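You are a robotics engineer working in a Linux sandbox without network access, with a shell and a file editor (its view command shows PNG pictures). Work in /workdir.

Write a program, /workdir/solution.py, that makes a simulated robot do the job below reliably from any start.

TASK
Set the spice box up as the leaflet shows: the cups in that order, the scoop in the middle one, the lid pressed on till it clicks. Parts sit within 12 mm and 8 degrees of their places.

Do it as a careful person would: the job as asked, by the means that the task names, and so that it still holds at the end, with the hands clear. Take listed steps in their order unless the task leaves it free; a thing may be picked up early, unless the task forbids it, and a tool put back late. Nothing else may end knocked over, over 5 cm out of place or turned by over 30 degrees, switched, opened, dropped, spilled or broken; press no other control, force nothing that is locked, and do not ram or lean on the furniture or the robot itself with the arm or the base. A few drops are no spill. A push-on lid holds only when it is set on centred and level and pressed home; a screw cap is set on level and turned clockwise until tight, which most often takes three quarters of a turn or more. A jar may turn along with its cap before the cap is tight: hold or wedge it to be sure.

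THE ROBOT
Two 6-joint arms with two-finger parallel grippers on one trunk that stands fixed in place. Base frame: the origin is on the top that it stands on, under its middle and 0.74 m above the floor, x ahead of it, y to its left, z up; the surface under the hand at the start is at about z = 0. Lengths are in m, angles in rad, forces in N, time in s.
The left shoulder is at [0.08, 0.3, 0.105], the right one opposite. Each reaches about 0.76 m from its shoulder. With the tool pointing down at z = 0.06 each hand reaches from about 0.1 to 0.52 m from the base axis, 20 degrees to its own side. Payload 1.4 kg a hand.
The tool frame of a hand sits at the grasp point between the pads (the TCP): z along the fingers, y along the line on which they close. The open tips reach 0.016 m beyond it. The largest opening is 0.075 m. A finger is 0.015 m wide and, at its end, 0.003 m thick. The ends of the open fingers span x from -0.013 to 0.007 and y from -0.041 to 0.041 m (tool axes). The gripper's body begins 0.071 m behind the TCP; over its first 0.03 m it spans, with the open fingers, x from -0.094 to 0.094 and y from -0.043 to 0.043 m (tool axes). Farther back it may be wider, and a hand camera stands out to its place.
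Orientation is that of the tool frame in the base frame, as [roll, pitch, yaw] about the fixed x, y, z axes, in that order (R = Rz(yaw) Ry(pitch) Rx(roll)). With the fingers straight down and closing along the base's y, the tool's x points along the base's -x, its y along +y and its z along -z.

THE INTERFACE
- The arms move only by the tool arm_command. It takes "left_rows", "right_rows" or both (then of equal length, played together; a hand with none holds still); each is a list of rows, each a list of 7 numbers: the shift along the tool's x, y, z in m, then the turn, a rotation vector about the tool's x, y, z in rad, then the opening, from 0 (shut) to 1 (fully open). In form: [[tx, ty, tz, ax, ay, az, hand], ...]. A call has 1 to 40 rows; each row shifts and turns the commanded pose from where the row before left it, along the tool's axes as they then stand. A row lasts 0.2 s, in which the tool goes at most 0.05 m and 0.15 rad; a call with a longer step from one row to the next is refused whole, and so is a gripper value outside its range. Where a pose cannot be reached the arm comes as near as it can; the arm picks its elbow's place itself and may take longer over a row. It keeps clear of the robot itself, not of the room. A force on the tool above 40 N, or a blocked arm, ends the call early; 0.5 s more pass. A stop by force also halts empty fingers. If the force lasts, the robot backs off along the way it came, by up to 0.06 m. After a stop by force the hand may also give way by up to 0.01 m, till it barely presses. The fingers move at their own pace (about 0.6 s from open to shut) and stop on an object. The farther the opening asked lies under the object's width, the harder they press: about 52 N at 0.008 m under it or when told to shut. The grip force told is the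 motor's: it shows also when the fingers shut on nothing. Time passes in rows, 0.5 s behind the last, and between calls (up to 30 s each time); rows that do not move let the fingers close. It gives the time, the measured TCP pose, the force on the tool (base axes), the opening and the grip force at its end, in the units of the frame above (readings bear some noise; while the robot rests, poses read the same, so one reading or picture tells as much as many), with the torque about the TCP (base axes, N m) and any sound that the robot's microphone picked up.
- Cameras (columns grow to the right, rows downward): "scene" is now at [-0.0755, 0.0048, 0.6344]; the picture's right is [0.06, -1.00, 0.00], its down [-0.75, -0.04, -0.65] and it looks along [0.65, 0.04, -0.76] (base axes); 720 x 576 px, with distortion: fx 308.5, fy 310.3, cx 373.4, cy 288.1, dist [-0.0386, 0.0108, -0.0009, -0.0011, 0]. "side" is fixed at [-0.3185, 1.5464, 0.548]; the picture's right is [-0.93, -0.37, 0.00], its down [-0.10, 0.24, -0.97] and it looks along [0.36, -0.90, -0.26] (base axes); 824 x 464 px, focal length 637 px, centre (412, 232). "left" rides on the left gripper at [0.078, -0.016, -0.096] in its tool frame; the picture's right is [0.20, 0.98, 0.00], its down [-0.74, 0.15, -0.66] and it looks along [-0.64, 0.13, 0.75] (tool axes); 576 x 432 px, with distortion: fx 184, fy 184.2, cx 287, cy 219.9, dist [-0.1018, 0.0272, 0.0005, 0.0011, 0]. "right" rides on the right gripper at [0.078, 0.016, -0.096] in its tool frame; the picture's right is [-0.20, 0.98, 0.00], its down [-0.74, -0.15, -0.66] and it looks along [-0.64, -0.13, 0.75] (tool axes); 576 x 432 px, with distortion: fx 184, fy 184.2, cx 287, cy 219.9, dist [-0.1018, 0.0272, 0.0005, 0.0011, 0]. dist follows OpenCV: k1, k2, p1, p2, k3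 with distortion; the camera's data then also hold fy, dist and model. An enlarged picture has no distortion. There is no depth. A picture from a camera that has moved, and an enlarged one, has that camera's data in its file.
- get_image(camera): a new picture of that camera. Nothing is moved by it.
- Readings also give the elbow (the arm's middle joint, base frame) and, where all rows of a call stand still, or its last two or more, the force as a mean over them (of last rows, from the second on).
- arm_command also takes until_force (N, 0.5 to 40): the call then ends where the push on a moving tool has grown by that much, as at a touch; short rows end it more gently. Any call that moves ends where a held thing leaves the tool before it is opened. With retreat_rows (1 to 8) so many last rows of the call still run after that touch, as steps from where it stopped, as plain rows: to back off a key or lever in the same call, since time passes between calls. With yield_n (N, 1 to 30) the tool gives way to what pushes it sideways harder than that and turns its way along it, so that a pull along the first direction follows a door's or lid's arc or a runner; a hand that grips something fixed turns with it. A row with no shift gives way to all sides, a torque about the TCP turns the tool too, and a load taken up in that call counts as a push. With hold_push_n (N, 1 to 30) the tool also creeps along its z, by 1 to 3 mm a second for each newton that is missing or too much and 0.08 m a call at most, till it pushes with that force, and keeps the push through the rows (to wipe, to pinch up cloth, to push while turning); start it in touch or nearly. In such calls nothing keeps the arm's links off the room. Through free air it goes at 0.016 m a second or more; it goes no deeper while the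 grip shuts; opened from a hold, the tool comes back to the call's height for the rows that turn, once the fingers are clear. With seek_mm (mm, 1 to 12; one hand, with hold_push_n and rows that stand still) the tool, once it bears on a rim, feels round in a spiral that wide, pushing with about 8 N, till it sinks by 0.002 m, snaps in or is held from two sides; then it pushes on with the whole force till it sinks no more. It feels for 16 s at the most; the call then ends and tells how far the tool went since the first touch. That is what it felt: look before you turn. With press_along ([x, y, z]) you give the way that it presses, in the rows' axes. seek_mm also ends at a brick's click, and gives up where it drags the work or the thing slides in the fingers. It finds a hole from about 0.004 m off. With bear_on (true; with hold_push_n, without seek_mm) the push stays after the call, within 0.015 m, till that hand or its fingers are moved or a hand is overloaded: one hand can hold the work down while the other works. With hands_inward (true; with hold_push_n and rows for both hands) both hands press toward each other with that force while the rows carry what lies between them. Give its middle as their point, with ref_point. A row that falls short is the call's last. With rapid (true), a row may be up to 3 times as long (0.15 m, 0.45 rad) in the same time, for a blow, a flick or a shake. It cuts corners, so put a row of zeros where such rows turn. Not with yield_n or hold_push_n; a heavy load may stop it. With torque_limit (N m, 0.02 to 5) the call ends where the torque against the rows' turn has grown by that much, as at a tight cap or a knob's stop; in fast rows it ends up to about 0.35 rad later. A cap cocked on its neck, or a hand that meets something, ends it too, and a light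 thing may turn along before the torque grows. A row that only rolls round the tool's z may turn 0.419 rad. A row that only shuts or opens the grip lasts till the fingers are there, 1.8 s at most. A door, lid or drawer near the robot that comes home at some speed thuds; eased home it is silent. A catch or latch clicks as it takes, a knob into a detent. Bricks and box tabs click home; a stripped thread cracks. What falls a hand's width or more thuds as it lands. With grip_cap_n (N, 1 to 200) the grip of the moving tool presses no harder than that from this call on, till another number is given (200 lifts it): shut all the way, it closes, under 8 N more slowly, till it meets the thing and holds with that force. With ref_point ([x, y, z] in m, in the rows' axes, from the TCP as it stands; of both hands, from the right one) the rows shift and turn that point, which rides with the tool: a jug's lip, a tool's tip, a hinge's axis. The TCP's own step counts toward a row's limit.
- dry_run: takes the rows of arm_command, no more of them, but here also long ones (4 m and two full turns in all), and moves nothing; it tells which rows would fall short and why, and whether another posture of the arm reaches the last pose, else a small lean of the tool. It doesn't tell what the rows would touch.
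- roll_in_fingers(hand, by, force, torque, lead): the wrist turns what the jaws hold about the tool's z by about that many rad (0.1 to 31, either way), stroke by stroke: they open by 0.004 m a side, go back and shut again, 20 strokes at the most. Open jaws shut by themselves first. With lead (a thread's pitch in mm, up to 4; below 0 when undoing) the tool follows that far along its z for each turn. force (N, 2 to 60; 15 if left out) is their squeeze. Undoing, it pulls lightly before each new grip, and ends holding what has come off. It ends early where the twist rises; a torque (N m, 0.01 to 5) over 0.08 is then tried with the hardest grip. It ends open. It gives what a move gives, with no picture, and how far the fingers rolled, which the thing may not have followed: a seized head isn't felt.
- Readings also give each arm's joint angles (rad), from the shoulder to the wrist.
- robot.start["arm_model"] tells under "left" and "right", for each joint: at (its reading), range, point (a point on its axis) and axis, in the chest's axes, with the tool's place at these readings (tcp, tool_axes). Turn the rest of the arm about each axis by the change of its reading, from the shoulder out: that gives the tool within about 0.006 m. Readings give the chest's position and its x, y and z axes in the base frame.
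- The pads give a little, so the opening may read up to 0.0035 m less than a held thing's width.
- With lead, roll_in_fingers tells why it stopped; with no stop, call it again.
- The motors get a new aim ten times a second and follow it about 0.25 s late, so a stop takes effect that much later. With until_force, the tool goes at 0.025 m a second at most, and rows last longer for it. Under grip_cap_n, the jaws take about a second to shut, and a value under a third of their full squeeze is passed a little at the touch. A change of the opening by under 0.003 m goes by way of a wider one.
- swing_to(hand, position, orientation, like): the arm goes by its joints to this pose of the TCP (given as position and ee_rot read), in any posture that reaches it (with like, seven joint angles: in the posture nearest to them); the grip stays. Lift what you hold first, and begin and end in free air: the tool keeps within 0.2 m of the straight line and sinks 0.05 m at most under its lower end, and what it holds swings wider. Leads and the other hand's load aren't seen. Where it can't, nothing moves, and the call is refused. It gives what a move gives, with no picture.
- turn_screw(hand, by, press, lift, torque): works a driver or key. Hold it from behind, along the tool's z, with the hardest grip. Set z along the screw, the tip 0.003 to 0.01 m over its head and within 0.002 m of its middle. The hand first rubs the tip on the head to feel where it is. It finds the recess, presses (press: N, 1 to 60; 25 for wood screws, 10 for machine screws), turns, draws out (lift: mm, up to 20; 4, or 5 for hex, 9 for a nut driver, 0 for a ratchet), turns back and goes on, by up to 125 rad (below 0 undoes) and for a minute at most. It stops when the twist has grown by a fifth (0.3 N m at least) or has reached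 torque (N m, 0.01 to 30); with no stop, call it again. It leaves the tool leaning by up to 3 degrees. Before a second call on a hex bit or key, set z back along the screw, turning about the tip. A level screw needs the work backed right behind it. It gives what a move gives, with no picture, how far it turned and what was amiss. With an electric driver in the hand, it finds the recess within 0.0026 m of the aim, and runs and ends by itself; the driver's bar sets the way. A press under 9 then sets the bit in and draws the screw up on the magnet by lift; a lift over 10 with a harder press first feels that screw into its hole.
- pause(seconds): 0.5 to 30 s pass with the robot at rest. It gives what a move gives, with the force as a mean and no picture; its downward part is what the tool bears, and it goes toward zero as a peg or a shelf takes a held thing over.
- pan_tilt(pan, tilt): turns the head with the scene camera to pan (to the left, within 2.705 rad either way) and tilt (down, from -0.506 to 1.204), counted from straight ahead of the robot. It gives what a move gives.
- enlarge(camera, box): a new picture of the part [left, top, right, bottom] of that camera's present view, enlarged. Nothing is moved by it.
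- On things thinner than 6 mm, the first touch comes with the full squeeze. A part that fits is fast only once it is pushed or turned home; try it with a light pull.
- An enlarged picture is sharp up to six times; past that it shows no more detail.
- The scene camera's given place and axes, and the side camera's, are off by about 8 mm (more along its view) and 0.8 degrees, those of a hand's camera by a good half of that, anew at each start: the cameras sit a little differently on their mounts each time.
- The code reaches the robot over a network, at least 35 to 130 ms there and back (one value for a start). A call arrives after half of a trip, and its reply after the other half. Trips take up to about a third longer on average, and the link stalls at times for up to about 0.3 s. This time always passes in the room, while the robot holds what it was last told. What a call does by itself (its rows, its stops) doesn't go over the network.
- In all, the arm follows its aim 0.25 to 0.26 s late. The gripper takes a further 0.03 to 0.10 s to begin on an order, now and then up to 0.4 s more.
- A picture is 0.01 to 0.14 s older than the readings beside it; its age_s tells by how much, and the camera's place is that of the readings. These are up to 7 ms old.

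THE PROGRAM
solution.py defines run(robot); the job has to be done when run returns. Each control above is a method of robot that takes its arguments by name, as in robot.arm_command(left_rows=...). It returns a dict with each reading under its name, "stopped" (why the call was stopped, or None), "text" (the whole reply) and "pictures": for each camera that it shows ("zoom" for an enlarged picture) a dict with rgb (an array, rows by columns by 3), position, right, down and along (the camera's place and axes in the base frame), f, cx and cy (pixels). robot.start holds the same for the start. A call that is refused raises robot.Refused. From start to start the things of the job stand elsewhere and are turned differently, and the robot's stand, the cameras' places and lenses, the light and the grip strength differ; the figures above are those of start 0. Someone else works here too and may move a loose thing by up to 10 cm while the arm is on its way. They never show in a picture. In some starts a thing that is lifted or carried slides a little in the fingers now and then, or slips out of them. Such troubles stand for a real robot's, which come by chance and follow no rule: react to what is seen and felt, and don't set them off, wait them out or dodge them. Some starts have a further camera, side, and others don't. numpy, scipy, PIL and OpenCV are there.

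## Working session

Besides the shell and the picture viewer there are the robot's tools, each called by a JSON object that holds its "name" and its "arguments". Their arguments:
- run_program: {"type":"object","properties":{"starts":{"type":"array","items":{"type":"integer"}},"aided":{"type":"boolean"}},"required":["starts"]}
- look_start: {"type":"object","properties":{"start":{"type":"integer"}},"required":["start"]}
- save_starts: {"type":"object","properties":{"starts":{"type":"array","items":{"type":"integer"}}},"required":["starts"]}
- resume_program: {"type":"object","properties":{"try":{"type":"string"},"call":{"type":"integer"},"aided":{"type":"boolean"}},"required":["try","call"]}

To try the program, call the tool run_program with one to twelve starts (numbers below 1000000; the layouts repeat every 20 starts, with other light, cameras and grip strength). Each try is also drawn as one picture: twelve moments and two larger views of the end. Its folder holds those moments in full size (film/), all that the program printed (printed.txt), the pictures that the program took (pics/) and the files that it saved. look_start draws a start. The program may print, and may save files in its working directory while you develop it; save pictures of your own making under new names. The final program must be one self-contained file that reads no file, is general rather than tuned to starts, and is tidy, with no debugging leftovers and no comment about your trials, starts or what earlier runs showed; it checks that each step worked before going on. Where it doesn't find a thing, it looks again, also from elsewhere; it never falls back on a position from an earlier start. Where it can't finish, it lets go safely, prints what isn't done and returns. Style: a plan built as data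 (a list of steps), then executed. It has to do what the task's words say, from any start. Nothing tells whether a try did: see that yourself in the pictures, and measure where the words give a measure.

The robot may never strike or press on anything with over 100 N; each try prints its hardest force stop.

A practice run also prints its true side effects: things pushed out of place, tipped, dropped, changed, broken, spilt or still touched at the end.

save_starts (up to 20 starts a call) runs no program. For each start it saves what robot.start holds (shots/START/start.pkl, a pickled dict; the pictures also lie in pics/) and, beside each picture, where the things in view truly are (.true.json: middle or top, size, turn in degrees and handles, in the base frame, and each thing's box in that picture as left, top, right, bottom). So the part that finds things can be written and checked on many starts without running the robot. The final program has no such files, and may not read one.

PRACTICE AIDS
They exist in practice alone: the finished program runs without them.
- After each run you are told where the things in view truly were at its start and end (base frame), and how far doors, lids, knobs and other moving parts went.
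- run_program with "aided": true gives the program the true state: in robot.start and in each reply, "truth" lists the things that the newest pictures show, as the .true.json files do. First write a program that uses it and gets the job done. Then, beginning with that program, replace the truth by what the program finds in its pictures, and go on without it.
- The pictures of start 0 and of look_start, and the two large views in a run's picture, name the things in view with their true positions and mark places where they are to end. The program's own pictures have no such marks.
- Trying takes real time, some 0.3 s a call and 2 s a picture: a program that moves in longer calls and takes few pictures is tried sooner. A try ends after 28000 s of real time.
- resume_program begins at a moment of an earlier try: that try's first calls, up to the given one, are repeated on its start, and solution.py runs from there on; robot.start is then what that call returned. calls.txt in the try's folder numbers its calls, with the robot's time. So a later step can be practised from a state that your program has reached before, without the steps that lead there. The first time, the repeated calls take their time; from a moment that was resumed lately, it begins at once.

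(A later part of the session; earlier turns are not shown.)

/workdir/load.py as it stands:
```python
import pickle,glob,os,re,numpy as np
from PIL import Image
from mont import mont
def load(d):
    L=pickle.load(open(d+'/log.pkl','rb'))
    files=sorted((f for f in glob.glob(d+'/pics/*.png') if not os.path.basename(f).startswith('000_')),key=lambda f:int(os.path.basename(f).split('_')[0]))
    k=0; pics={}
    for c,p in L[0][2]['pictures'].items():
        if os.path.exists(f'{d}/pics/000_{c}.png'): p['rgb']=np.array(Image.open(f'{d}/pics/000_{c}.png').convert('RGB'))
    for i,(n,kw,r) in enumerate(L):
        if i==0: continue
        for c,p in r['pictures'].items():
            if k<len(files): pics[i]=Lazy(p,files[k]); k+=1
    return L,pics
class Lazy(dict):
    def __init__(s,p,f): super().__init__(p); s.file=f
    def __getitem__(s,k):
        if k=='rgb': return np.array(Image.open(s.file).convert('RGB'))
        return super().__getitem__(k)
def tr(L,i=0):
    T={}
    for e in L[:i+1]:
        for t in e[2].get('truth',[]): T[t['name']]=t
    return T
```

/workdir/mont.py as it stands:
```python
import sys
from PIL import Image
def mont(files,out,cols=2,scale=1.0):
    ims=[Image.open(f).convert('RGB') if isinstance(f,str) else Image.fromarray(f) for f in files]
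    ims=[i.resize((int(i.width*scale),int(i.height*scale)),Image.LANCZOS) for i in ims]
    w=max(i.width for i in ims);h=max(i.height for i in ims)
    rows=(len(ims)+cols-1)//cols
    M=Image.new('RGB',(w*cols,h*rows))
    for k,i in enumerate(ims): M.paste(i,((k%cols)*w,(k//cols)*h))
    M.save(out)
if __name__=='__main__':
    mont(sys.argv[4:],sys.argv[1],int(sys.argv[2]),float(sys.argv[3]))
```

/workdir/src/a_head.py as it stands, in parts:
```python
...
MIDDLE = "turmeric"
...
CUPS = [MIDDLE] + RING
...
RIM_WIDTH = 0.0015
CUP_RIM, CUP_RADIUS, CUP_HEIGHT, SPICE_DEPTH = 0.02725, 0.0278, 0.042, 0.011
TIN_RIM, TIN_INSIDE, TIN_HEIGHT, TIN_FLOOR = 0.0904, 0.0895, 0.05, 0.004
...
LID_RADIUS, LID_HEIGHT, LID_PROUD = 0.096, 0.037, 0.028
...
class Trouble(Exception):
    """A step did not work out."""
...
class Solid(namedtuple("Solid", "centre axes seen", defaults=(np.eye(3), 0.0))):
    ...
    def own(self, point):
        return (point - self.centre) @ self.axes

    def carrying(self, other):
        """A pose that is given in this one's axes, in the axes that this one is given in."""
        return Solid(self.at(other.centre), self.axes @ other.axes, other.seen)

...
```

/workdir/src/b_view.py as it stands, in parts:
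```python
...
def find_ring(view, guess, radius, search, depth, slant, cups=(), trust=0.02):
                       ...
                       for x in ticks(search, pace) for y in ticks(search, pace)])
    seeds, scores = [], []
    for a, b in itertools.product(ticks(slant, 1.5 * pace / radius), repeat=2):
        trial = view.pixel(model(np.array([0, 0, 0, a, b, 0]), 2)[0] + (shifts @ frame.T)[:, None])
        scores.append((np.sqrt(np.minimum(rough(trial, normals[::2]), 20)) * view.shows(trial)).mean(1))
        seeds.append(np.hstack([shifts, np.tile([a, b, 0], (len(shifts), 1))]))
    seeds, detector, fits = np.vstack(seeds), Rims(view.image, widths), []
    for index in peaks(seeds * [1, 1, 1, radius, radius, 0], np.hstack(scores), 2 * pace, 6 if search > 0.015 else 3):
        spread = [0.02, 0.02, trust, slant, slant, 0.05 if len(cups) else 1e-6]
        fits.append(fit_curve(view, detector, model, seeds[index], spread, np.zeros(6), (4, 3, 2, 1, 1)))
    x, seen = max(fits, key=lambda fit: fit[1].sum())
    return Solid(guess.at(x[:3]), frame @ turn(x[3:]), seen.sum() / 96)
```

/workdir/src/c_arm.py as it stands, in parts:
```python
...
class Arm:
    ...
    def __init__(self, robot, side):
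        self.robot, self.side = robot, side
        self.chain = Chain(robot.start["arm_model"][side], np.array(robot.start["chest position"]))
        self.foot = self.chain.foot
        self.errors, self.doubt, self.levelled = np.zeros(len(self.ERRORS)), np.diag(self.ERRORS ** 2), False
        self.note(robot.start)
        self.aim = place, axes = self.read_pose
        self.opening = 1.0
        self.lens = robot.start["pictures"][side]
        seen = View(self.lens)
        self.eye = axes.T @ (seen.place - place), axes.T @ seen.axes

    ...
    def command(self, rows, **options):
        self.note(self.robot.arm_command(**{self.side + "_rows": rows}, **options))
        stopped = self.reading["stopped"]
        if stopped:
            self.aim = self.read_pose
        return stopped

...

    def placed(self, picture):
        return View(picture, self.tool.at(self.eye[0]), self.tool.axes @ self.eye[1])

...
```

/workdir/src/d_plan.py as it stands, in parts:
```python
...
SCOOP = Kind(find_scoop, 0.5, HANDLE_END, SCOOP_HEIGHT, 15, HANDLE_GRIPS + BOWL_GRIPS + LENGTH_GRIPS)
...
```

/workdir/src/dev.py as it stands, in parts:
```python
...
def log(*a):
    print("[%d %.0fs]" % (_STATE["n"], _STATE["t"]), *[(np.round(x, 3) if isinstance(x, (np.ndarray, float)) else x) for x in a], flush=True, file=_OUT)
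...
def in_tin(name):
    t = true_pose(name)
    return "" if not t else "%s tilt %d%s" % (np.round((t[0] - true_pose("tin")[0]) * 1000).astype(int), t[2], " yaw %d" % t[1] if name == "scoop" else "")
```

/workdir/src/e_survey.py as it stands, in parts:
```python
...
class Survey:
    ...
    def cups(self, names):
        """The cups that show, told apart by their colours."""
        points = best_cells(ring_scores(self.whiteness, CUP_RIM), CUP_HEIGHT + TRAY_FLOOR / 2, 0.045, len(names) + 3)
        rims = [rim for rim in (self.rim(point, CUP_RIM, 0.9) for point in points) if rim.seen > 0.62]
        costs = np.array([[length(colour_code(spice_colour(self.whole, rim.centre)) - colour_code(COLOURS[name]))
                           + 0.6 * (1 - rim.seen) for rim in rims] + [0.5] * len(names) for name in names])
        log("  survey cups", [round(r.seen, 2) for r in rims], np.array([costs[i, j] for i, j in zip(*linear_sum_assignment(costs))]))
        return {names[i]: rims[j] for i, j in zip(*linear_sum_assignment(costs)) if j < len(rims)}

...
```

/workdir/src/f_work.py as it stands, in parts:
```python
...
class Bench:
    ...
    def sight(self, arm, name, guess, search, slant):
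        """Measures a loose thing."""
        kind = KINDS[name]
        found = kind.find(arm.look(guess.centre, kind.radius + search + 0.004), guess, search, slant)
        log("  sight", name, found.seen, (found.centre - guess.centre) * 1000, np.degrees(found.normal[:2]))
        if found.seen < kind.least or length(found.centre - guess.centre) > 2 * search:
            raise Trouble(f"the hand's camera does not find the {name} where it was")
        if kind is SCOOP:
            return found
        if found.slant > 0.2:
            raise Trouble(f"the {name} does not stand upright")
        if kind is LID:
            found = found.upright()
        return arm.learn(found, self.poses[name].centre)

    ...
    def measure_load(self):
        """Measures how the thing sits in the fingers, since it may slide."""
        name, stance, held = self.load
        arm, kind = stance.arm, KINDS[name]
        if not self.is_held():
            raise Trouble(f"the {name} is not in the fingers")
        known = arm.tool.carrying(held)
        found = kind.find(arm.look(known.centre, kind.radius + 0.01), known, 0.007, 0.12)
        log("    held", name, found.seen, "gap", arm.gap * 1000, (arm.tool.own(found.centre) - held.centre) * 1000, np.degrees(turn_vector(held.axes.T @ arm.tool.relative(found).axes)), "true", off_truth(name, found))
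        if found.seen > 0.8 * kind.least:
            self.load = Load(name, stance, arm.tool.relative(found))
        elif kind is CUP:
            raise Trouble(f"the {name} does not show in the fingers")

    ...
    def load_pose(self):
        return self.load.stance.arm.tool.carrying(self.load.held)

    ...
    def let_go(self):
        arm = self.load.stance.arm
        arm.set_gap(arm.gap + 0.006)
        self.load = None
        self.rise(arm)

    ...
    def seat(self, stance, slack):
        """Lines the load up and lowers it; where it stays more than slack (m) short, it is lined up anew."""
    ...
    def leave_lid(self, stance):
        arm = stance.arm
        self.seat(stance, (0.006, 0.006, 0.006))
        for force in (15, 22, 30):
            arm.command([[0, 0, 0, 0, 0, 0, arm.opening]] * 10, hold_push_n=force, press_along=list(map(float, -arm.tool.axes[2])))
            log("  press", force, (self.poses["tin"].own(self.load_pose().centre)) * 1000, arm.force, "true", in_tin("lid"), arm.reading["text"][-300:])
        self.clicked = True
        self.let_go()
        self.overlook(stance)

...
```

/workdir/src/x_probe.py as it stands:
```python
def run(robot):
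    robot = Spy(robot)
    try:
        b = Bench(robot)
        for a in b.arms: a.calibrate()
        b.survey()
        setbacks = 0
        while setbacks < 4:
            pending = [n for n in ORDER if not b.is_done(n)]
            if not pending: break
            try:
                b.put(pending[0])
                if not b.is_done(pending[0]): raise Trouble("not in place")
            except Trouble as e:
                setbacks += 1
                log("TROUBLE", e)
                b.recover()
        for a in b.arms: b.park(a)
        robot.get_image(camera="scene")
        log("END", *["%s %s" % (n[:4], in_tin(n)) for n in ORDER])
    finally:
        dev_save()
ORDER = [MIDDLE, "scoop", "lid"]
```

```bash
cd /workdir; cat runs/014_start3/log.txt; echo; cat runs/014_start5/log.txt
```

```text
[4 3s] calibrate left [ 2.74  0.88 -1.46 -8.95 -7.47 -3.87] 0.952
[8 6s] calibrate right [  3.06  -0.32   3.79   1.32 -11.68   0.61] 0.971
[17 17s]   survey cups [np.float64(1.0), np.float64(1.0), np.float64(0.97), np.float64(1.0), np.float64(1.0), np.float64(0.97), np.float64(0.92)] [0.05 0.11 0.12 0.05 0.07 0.1  0.08]
[18 17s]   survey lid 0.81768376 0.81138384 [ 0.42 -0.22  0.03]
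[19 17s]   survey scoop 0.8700269 [ 0.19 -0.21  0.  ]
[19 17s] SURVEY tin [ 7 12  0] turm [8 9 2] chil [9 9 2] coco [11 11 -2] must [ 8 10  2] pink [8 8 2] card [9 8 2] cumi [11 12 -2] lid [ 6 15 -1] scoo [ 8 15  2] y155/155 seated [] spots 11
[19 17s] TAKE turmeric right cost 0.0 tilt 20 yaw 70 Grip(cost=0, point=(0, 0, 0), depth=0.012, facing=None, slide=0, width=0.055, opening=0.072)
[21 34s]   sight tin 0.875 [-0.87 -5.32  7.11] [-2.38 -0.24] -0.005
[22 34s]   sight tin 0.865 [-0.12  0.05  0.08] [-0.03 -0.02] -0.198
[24 39s]   sight turmeric 0.833 [-4.79  5.19  1.5 ] [ 0.06 -0.34]
[26 41s]   sight turmeric 0.948 [-2.69  0.68 -0.31] [ 0.  -0.1]
[28 43s]   sight turmeric 1.0 [ 0.1  -0.27  0.09] [-0.01 -0.07]
[30 46s]   down turmeric short -0.377 [-0.26  0.5  -0.38]
[32 47s]     held turmeric 0.833 gap 55.0 [-0.22 -0.42 -0.8 ] [ 0.88 -0.45 -0.  ] true [ 7 10  2]
[33 49s] DELIVER turmeric cost 0.0 yaw 50
[35 52s]   sight tin 0.719 [ 1.94 -1.63 -0.73] [0.05 0.24] -0.197
[36 52s]     held turmeric 0.844 gap 54.9 [-0.35 -0.21 -0.28] [ 1.81 -0.94  0.  ] true [8 9 0] t3/2
[38 55s]     held turmeric 0.844 gap 54.9 [ 0.1   0.05 -0.15] [ 0.01 -0.08  0.  ] true [ 7 10  0]
[39 55s]     track 0.562 [-0.39  0.24 -1.05] [-0.33 -0.2 ] 0.045
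[39 55s]   line turmeric [-0.96  1.38  9.65] slant 0.584 true [-2  1 51] tilt 1
[41 57s]     held turmeric 0.865 gap 54.9 [-0.01 -0.    0.01] [ 0.02  0.   -0.  ] true [ 8 11  0]
[42 57s]     track 0.583 [-0.27  0.7   0.61] [ 0.07 -0.06] 0.102
[42 57s]   line turmeric [-0.14 -1.17  9.07] slant 0.047 true [-1 -2 51] tilt 1
[44 58s]     held turmeric 0.865 gap 54.9 [-0.   -0.    0.01] [ 0.01 -0.    0.  ] true [ 8 10  1]
[45 58s]     track 0.573 [-0.18 -0.26  0.16] [-0.08 -0.09] 0.12
[45 58s]   line turmeric [0.26 0.38 8.61] slant 0.087 true [-1  0 50] tilt 1
[47 62s]   lowered turmeric short -0.269 [-0.4  0.7  0.1] true [-1  0 -4] tilt 1
[51 67s]   sight tin 1.208 [ 1.23 -1.23 -0.51] [0.16 0.5 ] 0.533
[51 67s]   SEATED turmeric [-0.07 -0.06  0.  ] true [-1  0 -4] tilt 0
[52 67s] TAKE scoop right cost 0.7 tilt 20 yaw 335 Grip(cost=0, point=(0.02, 0, 0), depth=0.006, facing=3.141592653589793, slide=0, width=0.0075, opening=0.016)
[54 71s]   sight scoop 0.9141023 [ 1.73 -6.79 -2.21] [-0.01 -0.49]
[56 75s]   sight scoop 0.76406556 [-0.93 -0.31  0.66] [ 0.08 -0.81]
[58 80s]   down scoop short -0.66 [ 1.2  -0.36 -0.66]
[60 81s]     held scoop 0.32043266 gap 7.2 [-5.77 -0.4   5.22] [3.21 1.18 0.97] true [14  5 -3] y156/156 t3/2
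[61 84s] DELIVER scoop cost 0.2 yaw 91
[63 88s]   sight tin 0.896 [ 0.17 -0.99 -1.76] [-0.11  0.35] 0.471
[64 88s]     held scoop 0.31367868 gap 7.2 [-6.28 -0.59  6.11] [4.04 1.29 0.94] true [ 9 17 -4] y-88/-89 t4/2
[66 92s]     held scoop 0.3072628 gap 7.2 [-5.18 -0.51  4.69] [4.1  0.74 0.41] true [ 6 17 -3] y-88/-89 t4/2
[67 92s]     track 0.979 [-1.01  2.17  0.51] [-0.12 -0.36] 0.164
[67 92s]   line scoop [-1.9  -4.15  9.97] slant 0.181 true [-2  7 22] tilt 2 yaw -89
[69 94s]     held scoop 0.31278154 gap 7.2 [-4.04 -0.39  3.5 ] [1.82 2.42 0.78] true [ 6 15 -3] y-89/-90 t3/2
[70 94s]     track 1.021 [-0.24  0.09 -0.24] [ 0.17 -0.15] -0.77
[70 94s]   line scoop [0.02 1.21 9.22] slant 0.338 true [ 0 12 22] tilt 2 yaw -90
[72 97s]     held scoop 0.29706854 gap 7.2 [-12.58  -2.14  14.63] [2.39 3.68 1.38] true [ 9 27 -9] y-89/-91 t5/3
[73 97s]     track 1.01 [ 0.06  0.04 -0.14] [ 0.03 -0.05] -1.712
[73 97s]   line scoop [-0.43  0.21  9.15] slant 0.246 true [-1 11 21] tilt 3 yaw -91
[74 99s]   lowered scoop short 0.403 [-0.9 -0.8  0.2] true [ 0 11 -2] tilt 2 yaw -92
[78 103s]   sight tin 1.208 [ 0.69 -1.81  0.36] [0.05 0.33] -2.874
[79 103s]   sight scoop 0.61008006 [-0.9  -4.58  2.67] [3.17 2.81]
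[79 103s]   SEATED scoop [ 4.87 -0.69  3.07] [-3.08 -2.92  1.75] true [-1 11 -5] tilt 0 yaw -92
[79 103s] TAKE lid right cost 0.0 tilt 20 yaw 10 Grip(cost=0, point=(0, 0, 0), depth=0.017, facing=None, slide=0, width=0.032, opening=0.055)
[81 110s]   sight lid 0.7870684 [ 3.13 -7.48 -1.69] [0.37 0.03]
[83 112s]   sight lid 0.71572846 [-0.76  2.16  0.85] [ 0.24 -0.1 ]
[85 115s]   down lid short 0.056 [-0.23 -0.63  0.06]
[87 117s]     held lid 0.5793675 gap 31.2 [ 0.73 -0.56 -0.43] [-0.39  1.28  0.  ] true [ 7 12 -1]
[88 118s] DELIVER lid cost 0.0 yaw 50
[90 121s]   sight tin 0.906 [-0.89  2.59  0.86] [ 0.17 -0.18] -2.396
[91 121s]     held lid 0.6410516 gap 31.1 [-0.15 -0.05  0.1 ] [ 0.17 -0.03  0.  ] true [ 9 11  1]
[93 125s]     held lid 0.6254323 gap 31.1 [-0.09  0.08  0.13] [-0.45  0.21  0.  ] true [ 7 12  1]
[94 125s]     track 1.01 [-0.13  0.36 -0.31] [-0.15 -0.11] -2.472
[94 125s]   line lid [-2.65 -2.07  8.84] slant 0.959 true [-3 -2 46] tilt 0
[96 126s]     held lid 0.621756 gap 31.1 [ 0.04 -0.13  0.18] [ 0.46 -0.7   0.  ] true [ 8 12  0] t1/2
[97 126s]     track 1.031 [-0.35  0.34 -0.13] [ 0.24 -0.03] -2.881
[97 126s]   line lid [1.55 0.26 9.41] slant 1.085 true [ 0 -1 46] tilt 2
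[99 128s]     held lid 0.66628814 gap 31.1 [-0.08  0.06 -0.15] [-0.26  0.56 -0.  ] true [ 8 13  2]
[100 128s]     track 0.969 [ 0.6  -0.15  1.5 ] [-0.12  0.03] -3.444
[100 128s]   line lid [-0.94 -1.07  7.49] slant 0.912 true [-2 -2 44] tilt 0
[102 130s]     held lid 0.62101746 gap 31.1 [ 0.06 -0.03  0.14] [ 0.07 -0.41  0.  ] true [ 7 12  0] t1/2
[103 130s]     track 1.062 [-0.41 -0.03 -1.26] [0.13 0.05] -4.529
[103 130s]   line lid [ 0.29 -0.13 10.5 ] slant 0.848 true [-1 -1 48] tilt 2
[105 132s]   lowered lid short 0.739 [-0.4 -1.6  4. ] true [ 0  0 30] tilt 0
[106 135s] SOUND heard snap
[106 135s]   press 15 [ 0.77  0.66 26.32] [-1.3 -2.4 14. ] true [ 0  0 28] tilt 0 7, 0.419, 0.0, 1.504, 0.805, 1.58, -0.037]
right_elbow: [0.1471, -0.2087, 0.3465]
right joints allow a turn about the tool's z of: [2.094, -2.094]
chest position: [-0.0, -0.0001, 0.1049]
chest axes: [[1.0, 0.0, 0.0002], [0.0, 1.0, 0.0], [-0.0002, 0.0, 1.0]]
head pan, tilt: [0.202, 0.993]
heard: snap
[107 138s]   press 22 [ 1.06  0.48 25.1 ] [-2.7 -3.5 21.4] true [ 0  0 28] tilt 0 gles: [0.815, 0.414, 0.0, 1.517, 0.792, 1.578, -0.037]
right_elbow: [0.1453, -0.2098, 0.3462]
right joints allow a turn about the tool's z of: [2.094, -2.094]
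chest position: [-0.0, -0.0001, 0.1049]
chest axes: [[1.0, 0.0, 0.0003], [0.0, 1.0, 0.0], [-0.0003, 0.0, 1.0]]
head pan, tilt: [0.202, 0.993]
[108 140s]   press 30 [ 0.14 -1.37 18.55] [-4.5 -5.4 29.2] true [ 0  0 28] tilt 0 gles: [0.815, 0.414, 0.0, 1.545, 0.766, 1.578, -0.037]
right_elbow: [0.1453, -0.2098, 0.3462]
right joints allow a turn about the tool's z of: [2.094, -2.094]
chest position: [-0.0, -0.0001, 0.1049]
chest axes: [[1.0, 0.0, 0.0003], [0.0, 1.0, 0.0], [-0.0003, 0.0, 1.0]]
head pan, tilt: [0.202, 0.993]
[112 145s]   sight tin 0.938 [ 1.24 -1.45  0.91] [-0.02  0.01] -5.048
[115 155s] END turm [-1 -1 -4] tilt 0 scoo [-1 10 -5] tilt 0 yaw -92 lid [ 0  0 28] tilt 0

[4 2s] calibrate left [ -2.26   1.35   7.81  -5.24 -10.15  -1.87] 0.894
[8 5s] calibrate right [  1.77  -1.94  -0.81  -0.93 -13.56   8.19] 0.981
[17 16s]   survey cups [np.float64(1.0), np.float64(1.0), np.float64(1.0), np.float64(1.0), np.float64(0.99), np.float64(0.92), np.float64(1.0)] [0.16 0.07 0.09 0.13 0.06 0.05 0.14]
[18 16s]   survey lid 0.81473476 0.8162166 [ 0.4  -0.34  0.03]
[19 16s]   survey scoop 0.78254914 [ 0.26 -0.2   0.01]
[19 16s] SURVEY tin [-1 -1  0] turm [ 3 -4 -2] chil [ 1 -5 -2] coco [ 1 -3 -2] must [ 2 -1  2] pink [-1 -8  2] card [ 3 -2 -2] cumi [ 3 -3  2] lid [-1  1 -1] scoo [ 2  0 -2] y-127/-126 seated [] spots 16
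[19 16s] TAKE turmeric left cost 0.0 tilt 20 yaw 0 Grip(cost=0, point=(0, 0, 0), depth=0.012, facing=None, slide=0, width=0.055, opening=0.072)
[21 34s]   sight tin 0.948 [-0.88 -8.65  7.63] [0.94 3.28] -0.027
[22 34s]   sight tin 0.938 [-0.19 -0.   -0.02] [ 0.01 -0.08] -0.446
[24 39s]   sight turmeric 0.99 [-5.92  5.57  0.64] [ 0.52 -0.64]
[26 41s]   sight turmeric 0.844 [-1.07  0.26 -0.53] [-1.18 -0.08]
[28 44s]   down turmeric short 0.454 [1.15 0.34 0.45]
[30 45s]     held turmeric 0.896 gap 55.1 [-0.63  0.35 -0.54] [0.03 0.61 0.  ] true [ 1 -2 -2]
[31 47s] DELIVER turmeric cost 0.0 yaw -50
[33 50s]   sight tin 0.771 [ 0.26 -1.75 -0.18] [0.88 0.27] -0.448
[34 50s]     held turmeric 0.875 gap 54.7 [ 0.3   0.26 -0.28] [-0.19 -1.4   0.  ] true [ 1 -2  0]
[36 53s]     held turmeric 0.865 gap 54.7 [-0.4  -0.11 -0.35] [ 0.28 -2.67 -0.  ] true [-1 -4  2]
[37 53s]     track 0.635 [-1.13 -1.71  0.99] [-0.43  0.29] -0.421
[37 53s]   line turmeric [2.56 0.22 5.5 ] slant 1.583 true [ 2  2 47] tilt 1
[39 55s]     held turmeric 0.875 gap 54.7 [ 0.11 -0.1  -0.14] [0.18 0.04 0.  ] true [ 1 -4  1]
[40 55s]     track 0.604 [0.41 0.26 0.2 ] [-0.13  0.16] -0.516
[40 55s]   line turmeric [-0.46 -1.2   9.6 ] slant 0.276 true [-1  0 51] tilt 0
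[42 56s]     held turmeric 0.844 gap 54.7 [-0.01 -0.04  0.04] [0.11 0.05 0.  ] true [ 0 -4  0]
[43 56s]     track 0.646 [-0.63 -0.04 -0.74] [ 0.05 -0.12] -0.481
[43 56s]   line turmeric [ 1.08 -0.16 10.45] slant 0.08 true [ 1  1 52] tilt 0
[44 59s]   lowered turmeric short 1.46 [ 2.5 -1.7  0. ] true [-1  3 -3] tilt 0
[48 64s]   sight tin 1.281 [ 1.45  1.51 -0.05] [ 0.36 -0.08] 3.879
[48 64s]   SEATED turmeric [-0.61  2.32  0.  ] true [-1  3 -4] tilt 0
[48 64s] TAKE scoop right cost 0.4 tilt 14 yaw 53 Grip(cost=0, point=(0.02, 0, 0), depth=0.006, facing=3.141592653589793, slide=0, width=0.0075, opening=0.016)
[51 80s]   sight tin 1.208 [ 0.67 -5.99 -7.39] [1.41 2.63] 0.593
[52 80s]   sight tin 1.188 [-0.33 -0.27  0.71] [0.42 0.14] -2.622
[54 85s]   sight scoop 0.8948352 [ 0.29 -2.52 -1.87] [-0.31  0.36]
[56 89s]   sight scoop 0.76735705 [ 4.03  5.91 -3.23] [-1.9  -0.22]
[58 91s]   sight scoop 0.76526487 [-3.34 -4.18  4.39] [ 0.04 -0.45]
[60 93s]   sight scoop 0.7766213 [-0.02 -0.05 -0.32] [ 0.02 -0.38]
[63 97s]   down scoop short 1.692 [-0.73  0.3   1.69]
[65 98s]     held scoop 0.36112657 gap 7.6 [-4.41 -1.13  5.21] [ 3.11  1.65 -0.18] true [ 6  2 -7] y-126/-126 t3/2
[66 101s] DELIVER scoop cost 0.2 yaw 87
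[68 103s]   sight tin 0.844 [-0.96 -0.64 -0.13] [-0.25 -0.25] -2.729
[69 103s]     held scoop 0.33584884 gap 7.5 [-4.42 -0.96  5.23] [3.12 1.68 0.28] true [ 0  5 -4] y-93/-93 t3/2
[71 106s]     held scoop 0.36896878 gap 7.5 [-2.93 -0.87  5.49] [ 0.2  -0.13  0.56] true [ 0  4 -2] y-92/-92 t0/2
[72 106s]     track 0.948 [0.13 1.25 1.51] [-0.22 -0.37] -3.793
[72 106s]   line scoop [-0.95  0.82  7.78] slant 0.458 true [-1 14 18] tilt 2 yaw -92
[74 108s]     held scoop 0.36272183 gap 7.5 [-2.88 -0.87  5.43] [ 0.3  -0.18  0.5 ] true [ 1  4 -3] y-93/-93 t0/3
[75 108s]     track 0.969 [ 0.06 -0.02  0.09] [-0.06  0.04] -4.969
[75 108s]   line scoop [0.5  0.24 8.81] slant 0.077 true [ 1 13 20] tilt 3 yaw -93
[76 111s]   lowered scoop short -0.288 [-1.3 -1.8  1.1] true [-1 12 -4] tilt 2 yaw -95
[80 115s]   sight tin 1.188 [ 0.35 -1.56 -0.62] [0.22 0.23] -5.245
[81 115s]   sight scoop 0.8179095 [ 0.37 -0.76 -1.6 ] [0.14 0.04]
[81 115s]   SEATED scoop [ 1.51 -0.43 -1.89] [-0.13 -0.05 -0.25] true [-1 12 -5] tilt 0 yaw -95
[81 115s] TAKE lid right cost 0.0 tilt 20 yaw -10 Grip(cost=0, point=(0, 0, 0), depth=0.017, facing=None, slide=0, width=0.032, opening=0.055)
[83 122s]   sight lid 0.7578277 [-14.86  41.35  -2.03] [1.9  0.09]
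[85 124s]   sight lid 0.7198972 [0.31 0.59 0.27] [-0.1  -0.56]
[87 127s]   down lid short 0.818 [0.74 0.78 0.82]
[89 128s]     held lid 0.59553343 gap 30.8 [-0.99 -0.94 -1.52] [ 1.35  1.02 -0.  ] true [ 8 -8  0]
[90 130s] DELIVER lid cost 0.0 yaw 40
[92 133s]   sight tin 1.0 [ 1.34 -2.33  1.33] [ 0.32 -0.5 ] -10.668
[93 133s]     held lid 0.43283167 gap 30.8 [1.41 0.22 0.59] [-0.67 -1.18  0.  ] true [ 3 -4  2]
[95 136s]     held lid 0.4622947 gap 30.8 [-0.33 -0.14  0.28] [ 0.38  0.53 -0.  ] true [ 2 -3  1]
[96 136s]     track 1.021 [-0.62  1.34 -0.37] [-0.07 -0.32] -7.617
[96 136s]   line lid [-1.05  0.79  8.8 ] slant 1.036 true [-1  0 46] tilt 1
[98 138s]     held lid 0.49290827 gap 30.8 [ 0.41  0.11 -0.34] [-0.34 -1.21 -0.  ] true [ 1 -3  0] t1/2
[99 138s]     track 1.031 [ 0.01 -0.28 -0.45] [0.05 0.04] -5.957
[99 138s]   line lid [-1.43 -1.79  9.67] slant 1.076 true [-2 -3 46] tilt 2
[101 139s]     held lid 0.47794387 gap 30.8 [-0.07 -0.03  0.1 ] [ 0.01  0.07 -0.  ] true [ 1 -3  1]
[102 139s]     track 0.969 [-0.23  0.56  0.62] [-0.29 -0.33] -3.83
[102 139s]   line lid [1.42 0.64 7.65] slant 0.248 true [ 1  0 44] tilt 1
[104 140s]     held lid 0.50165135 gap 30.8 [0.12 0.07 0.02] [-0.55 -0.72 -0.  ] true [ 2 -3  1]
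[105 140s]     track 1.031 [0.91 0.18 0.68] [0.18 0.17] -1.278
[105 140s]   line lid [ 0.34 -0.49 10.37] slant 1.458 true [-1 -2 48] tilt 1
[106 142s]   lowered lid short 0.257 [ 1.7 -0.2  3.9] true [ 0  1 30] tilt 0
[107 145s] SOUND heard snap
[107 145s]   press 15 [-0.66  0.84 25.73] [ 1.3  0.1 14.5] true [ 0  0 28] tilt 0 0.688, 0.447, 0.0, 1.47, 0.942, 1.583, -0.005]
right_elbow: [0.1649, -0.2153, 0.3412]
right joints allow a turn about the tool's z of: [2.094, -2.094]
chest position: [-0.0, -0.0, 0.105]
chest axes: [[1.0, 0.0, 0.0002], [0.0, 1.0, 0.0], [-0.0002, 0.0, 1.0]]
head pan, tilt: [0.005, 0.972]
heard: snap
[108 147s]   press 22 [-0.76  0.84 24.57] [-0.8 -2.4 21.5] true [ 0  0 28] tilt 0 nt angles: [0.688, 0.44, 0.0, 1.485, 0.925, 1.583, -0.005]
right_elbow: [0.1644, -0.2149, 0.3446]
right joints allow a turn about the tool's z of: [2.094, -2.094]
chest position: [-0.0, -0.0, 0.105]
chest axes: [[1.0, 0.0, 0.0003], [0.0, 1.0, 0.0], [-0.0003, 0.0, 1.0]]
head pan, tilt: [0.005, 0.972]
[109 150s]   press 30 [-2.27 -0.47 17.87] [-3.7 -3.8 29.1] true [ 0  0 28] tilt 0 t angles: [0.688, 0.436, 0.0, 1.517, 0.899, 1.583, -0.005]
right_elbow: [0.1644, -0.2149, 0.3446]
right joints allow a turn about the tool's z of: [2.094, -2.094]
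chest position: [-0.0, -0.0, 0.105]
chest axes: [[1.0, 0.0, 0.0004], [0.0, 1.0, 0.0], [-0.0004, 0.0, 1.0]]
head pan, tilt: [0.005, 0.972]
[113 153s]   sight tin 0.969 [ 0.39 -1.45 -0.75] [0.12 0.32] -2.912
[116 163s] END turm [-1  4 -4] tilt 0 scoo [ 0 12 -5] tilt 0 yaw -95 lid [ 0  0 28] tilt 0
```

View /workdir/runs/014_start3/film.png

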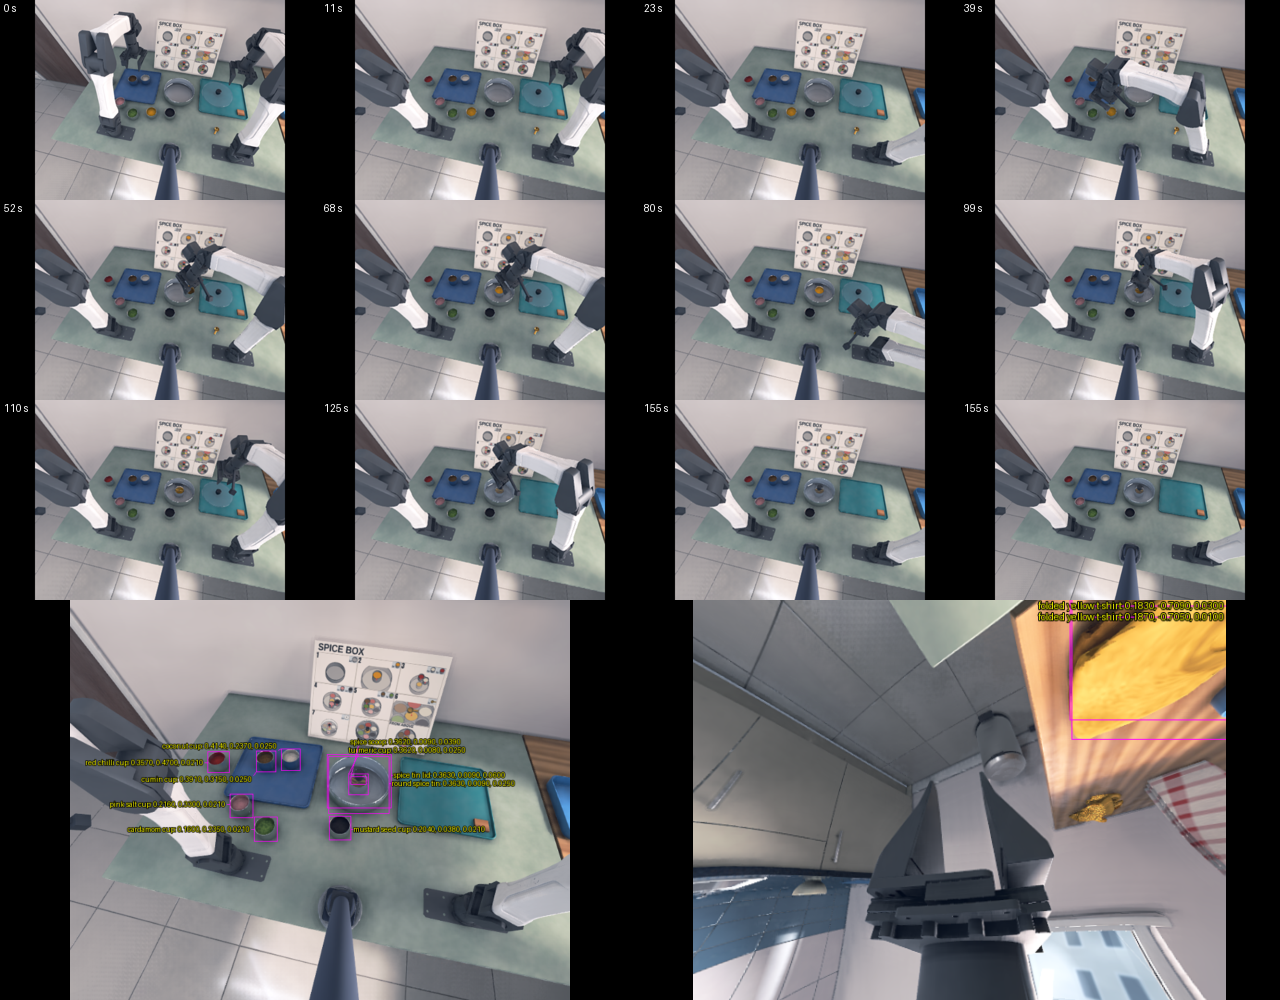

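```bash
cd /workdir
python - <<'E'
from load import *
L,p=load('runs/014_start3')
L5,p5=load('runs/014_start5')
mont([p[k]['rgb'] for k in (56,60,66,67,79,87)]+[p5[k]['rgb'] for k in (65,71,81)],'/tmp/m.png',3,0.75)
E
```

```text
(no output)
```

View /tmp/m.png

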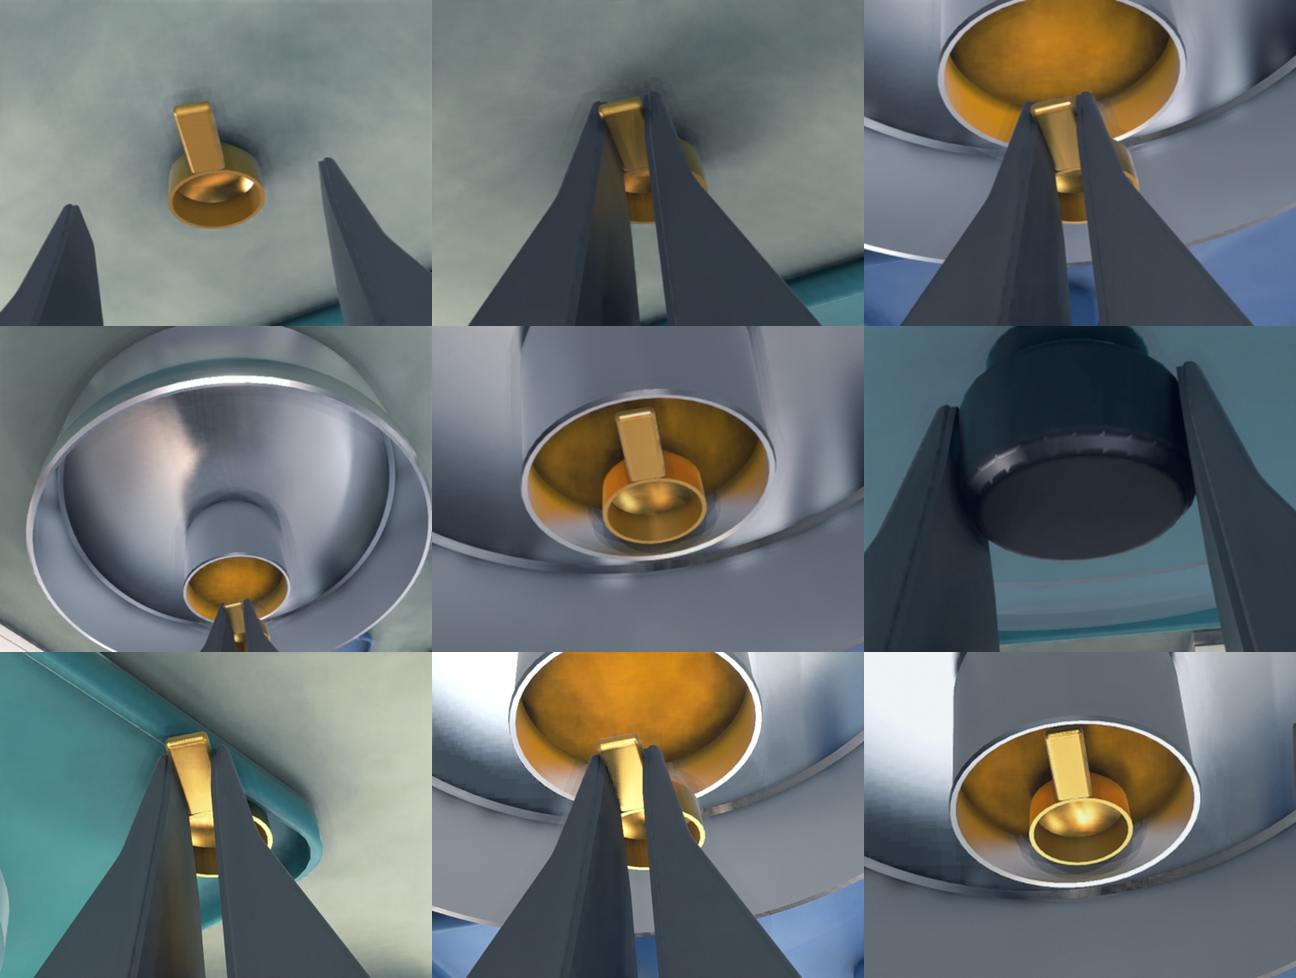

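```bash
cd /workdir && python - <<'E'
import re
def sub(f,a,b):
    s=open(f).read(); assert s.count(a)==1,(f,a,s.count(a)); open(f,'w').write(s.replace(a,b))
sub('src/a_head.py','0.042, 0.011','0.042, 0.013')
sub('src/b_view.py','0.05 if len(cups) else 1e-6]','0.05 if np.abs(cups).max(initial=0) > 0.03 else 1e-6]')
sub('src/c_arm.py','''        stopped = self.reading["stopped"]
''','''        self.sounds += str(self.reading.get("heard", ""))
        stopped = self.reading["stopped"]
''')
sub('src/c_arm.py','''        self.opening = 1.0
''','''        self.opening, self.sounds = 1.0, ""
''')
sub('src/c_arm.py','''    def placed(self, picture):''','''    def press(self, force):
        """Pushes straight down for two seconds."""
        self.command([[0, 0, 0, 0, 0, 0, self.opening]] * 10, hold_push_n=force, press_along=(-self.tool.axes[2]).tolist())
        self.aim = self.read_pose

    def placed(self, picture):''')
sub('src/f_work.py','''        self.seat(stance, (0.006, 0.006, 0.006))
        for force in (15, 22, 30):
            arm.command([[0, 0, 0, 0, 0, 0, arm.opening]] * 10, hold_push_n=force, press_along=list(map(float, -arm.tool.axes[2])))
            log("  press", force, (self.poses["tin"].own(self.load_pose().centre)) * 1000, arm.force, "true", in_tin("lid"), arm.reading["text"][-300:])
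        self.clicked = True
        self.let_go()
''','''        arm.sounds = ""
        self.seat(stance, (0.006, 0.006, 0.006))
        for force in (15, 22):
            if "snap" not in arm.sounds:
                arm.press(force)
                log("  press", force, (self.poses["tin"].own(self.load_pose().centre)) * 1000, arm.force, "true", in_tin("lid"))
        if "snap" not in arm.sounds:
            raise Trouble("the lid does not click")
        self.clicked = True
        self.let_go()
''')
sub('src/f_work.py','''        known = arm.tool.carrying(held)
''','''        if kind is SCOOP:
            return
        known = arm.tool.carrying(held)
''')
sub('src/x_probe.py','ORDER = [MIDDLE, "scoop", "lid"]','ORDER = CUPS + ["scoop", "lid"]')
sub('src/e_survey.py','[round(r.seen, 2) for r in rims]','np.array([r.seen for r in rims])')
E
./build.sh
```

```text
(no output)
```

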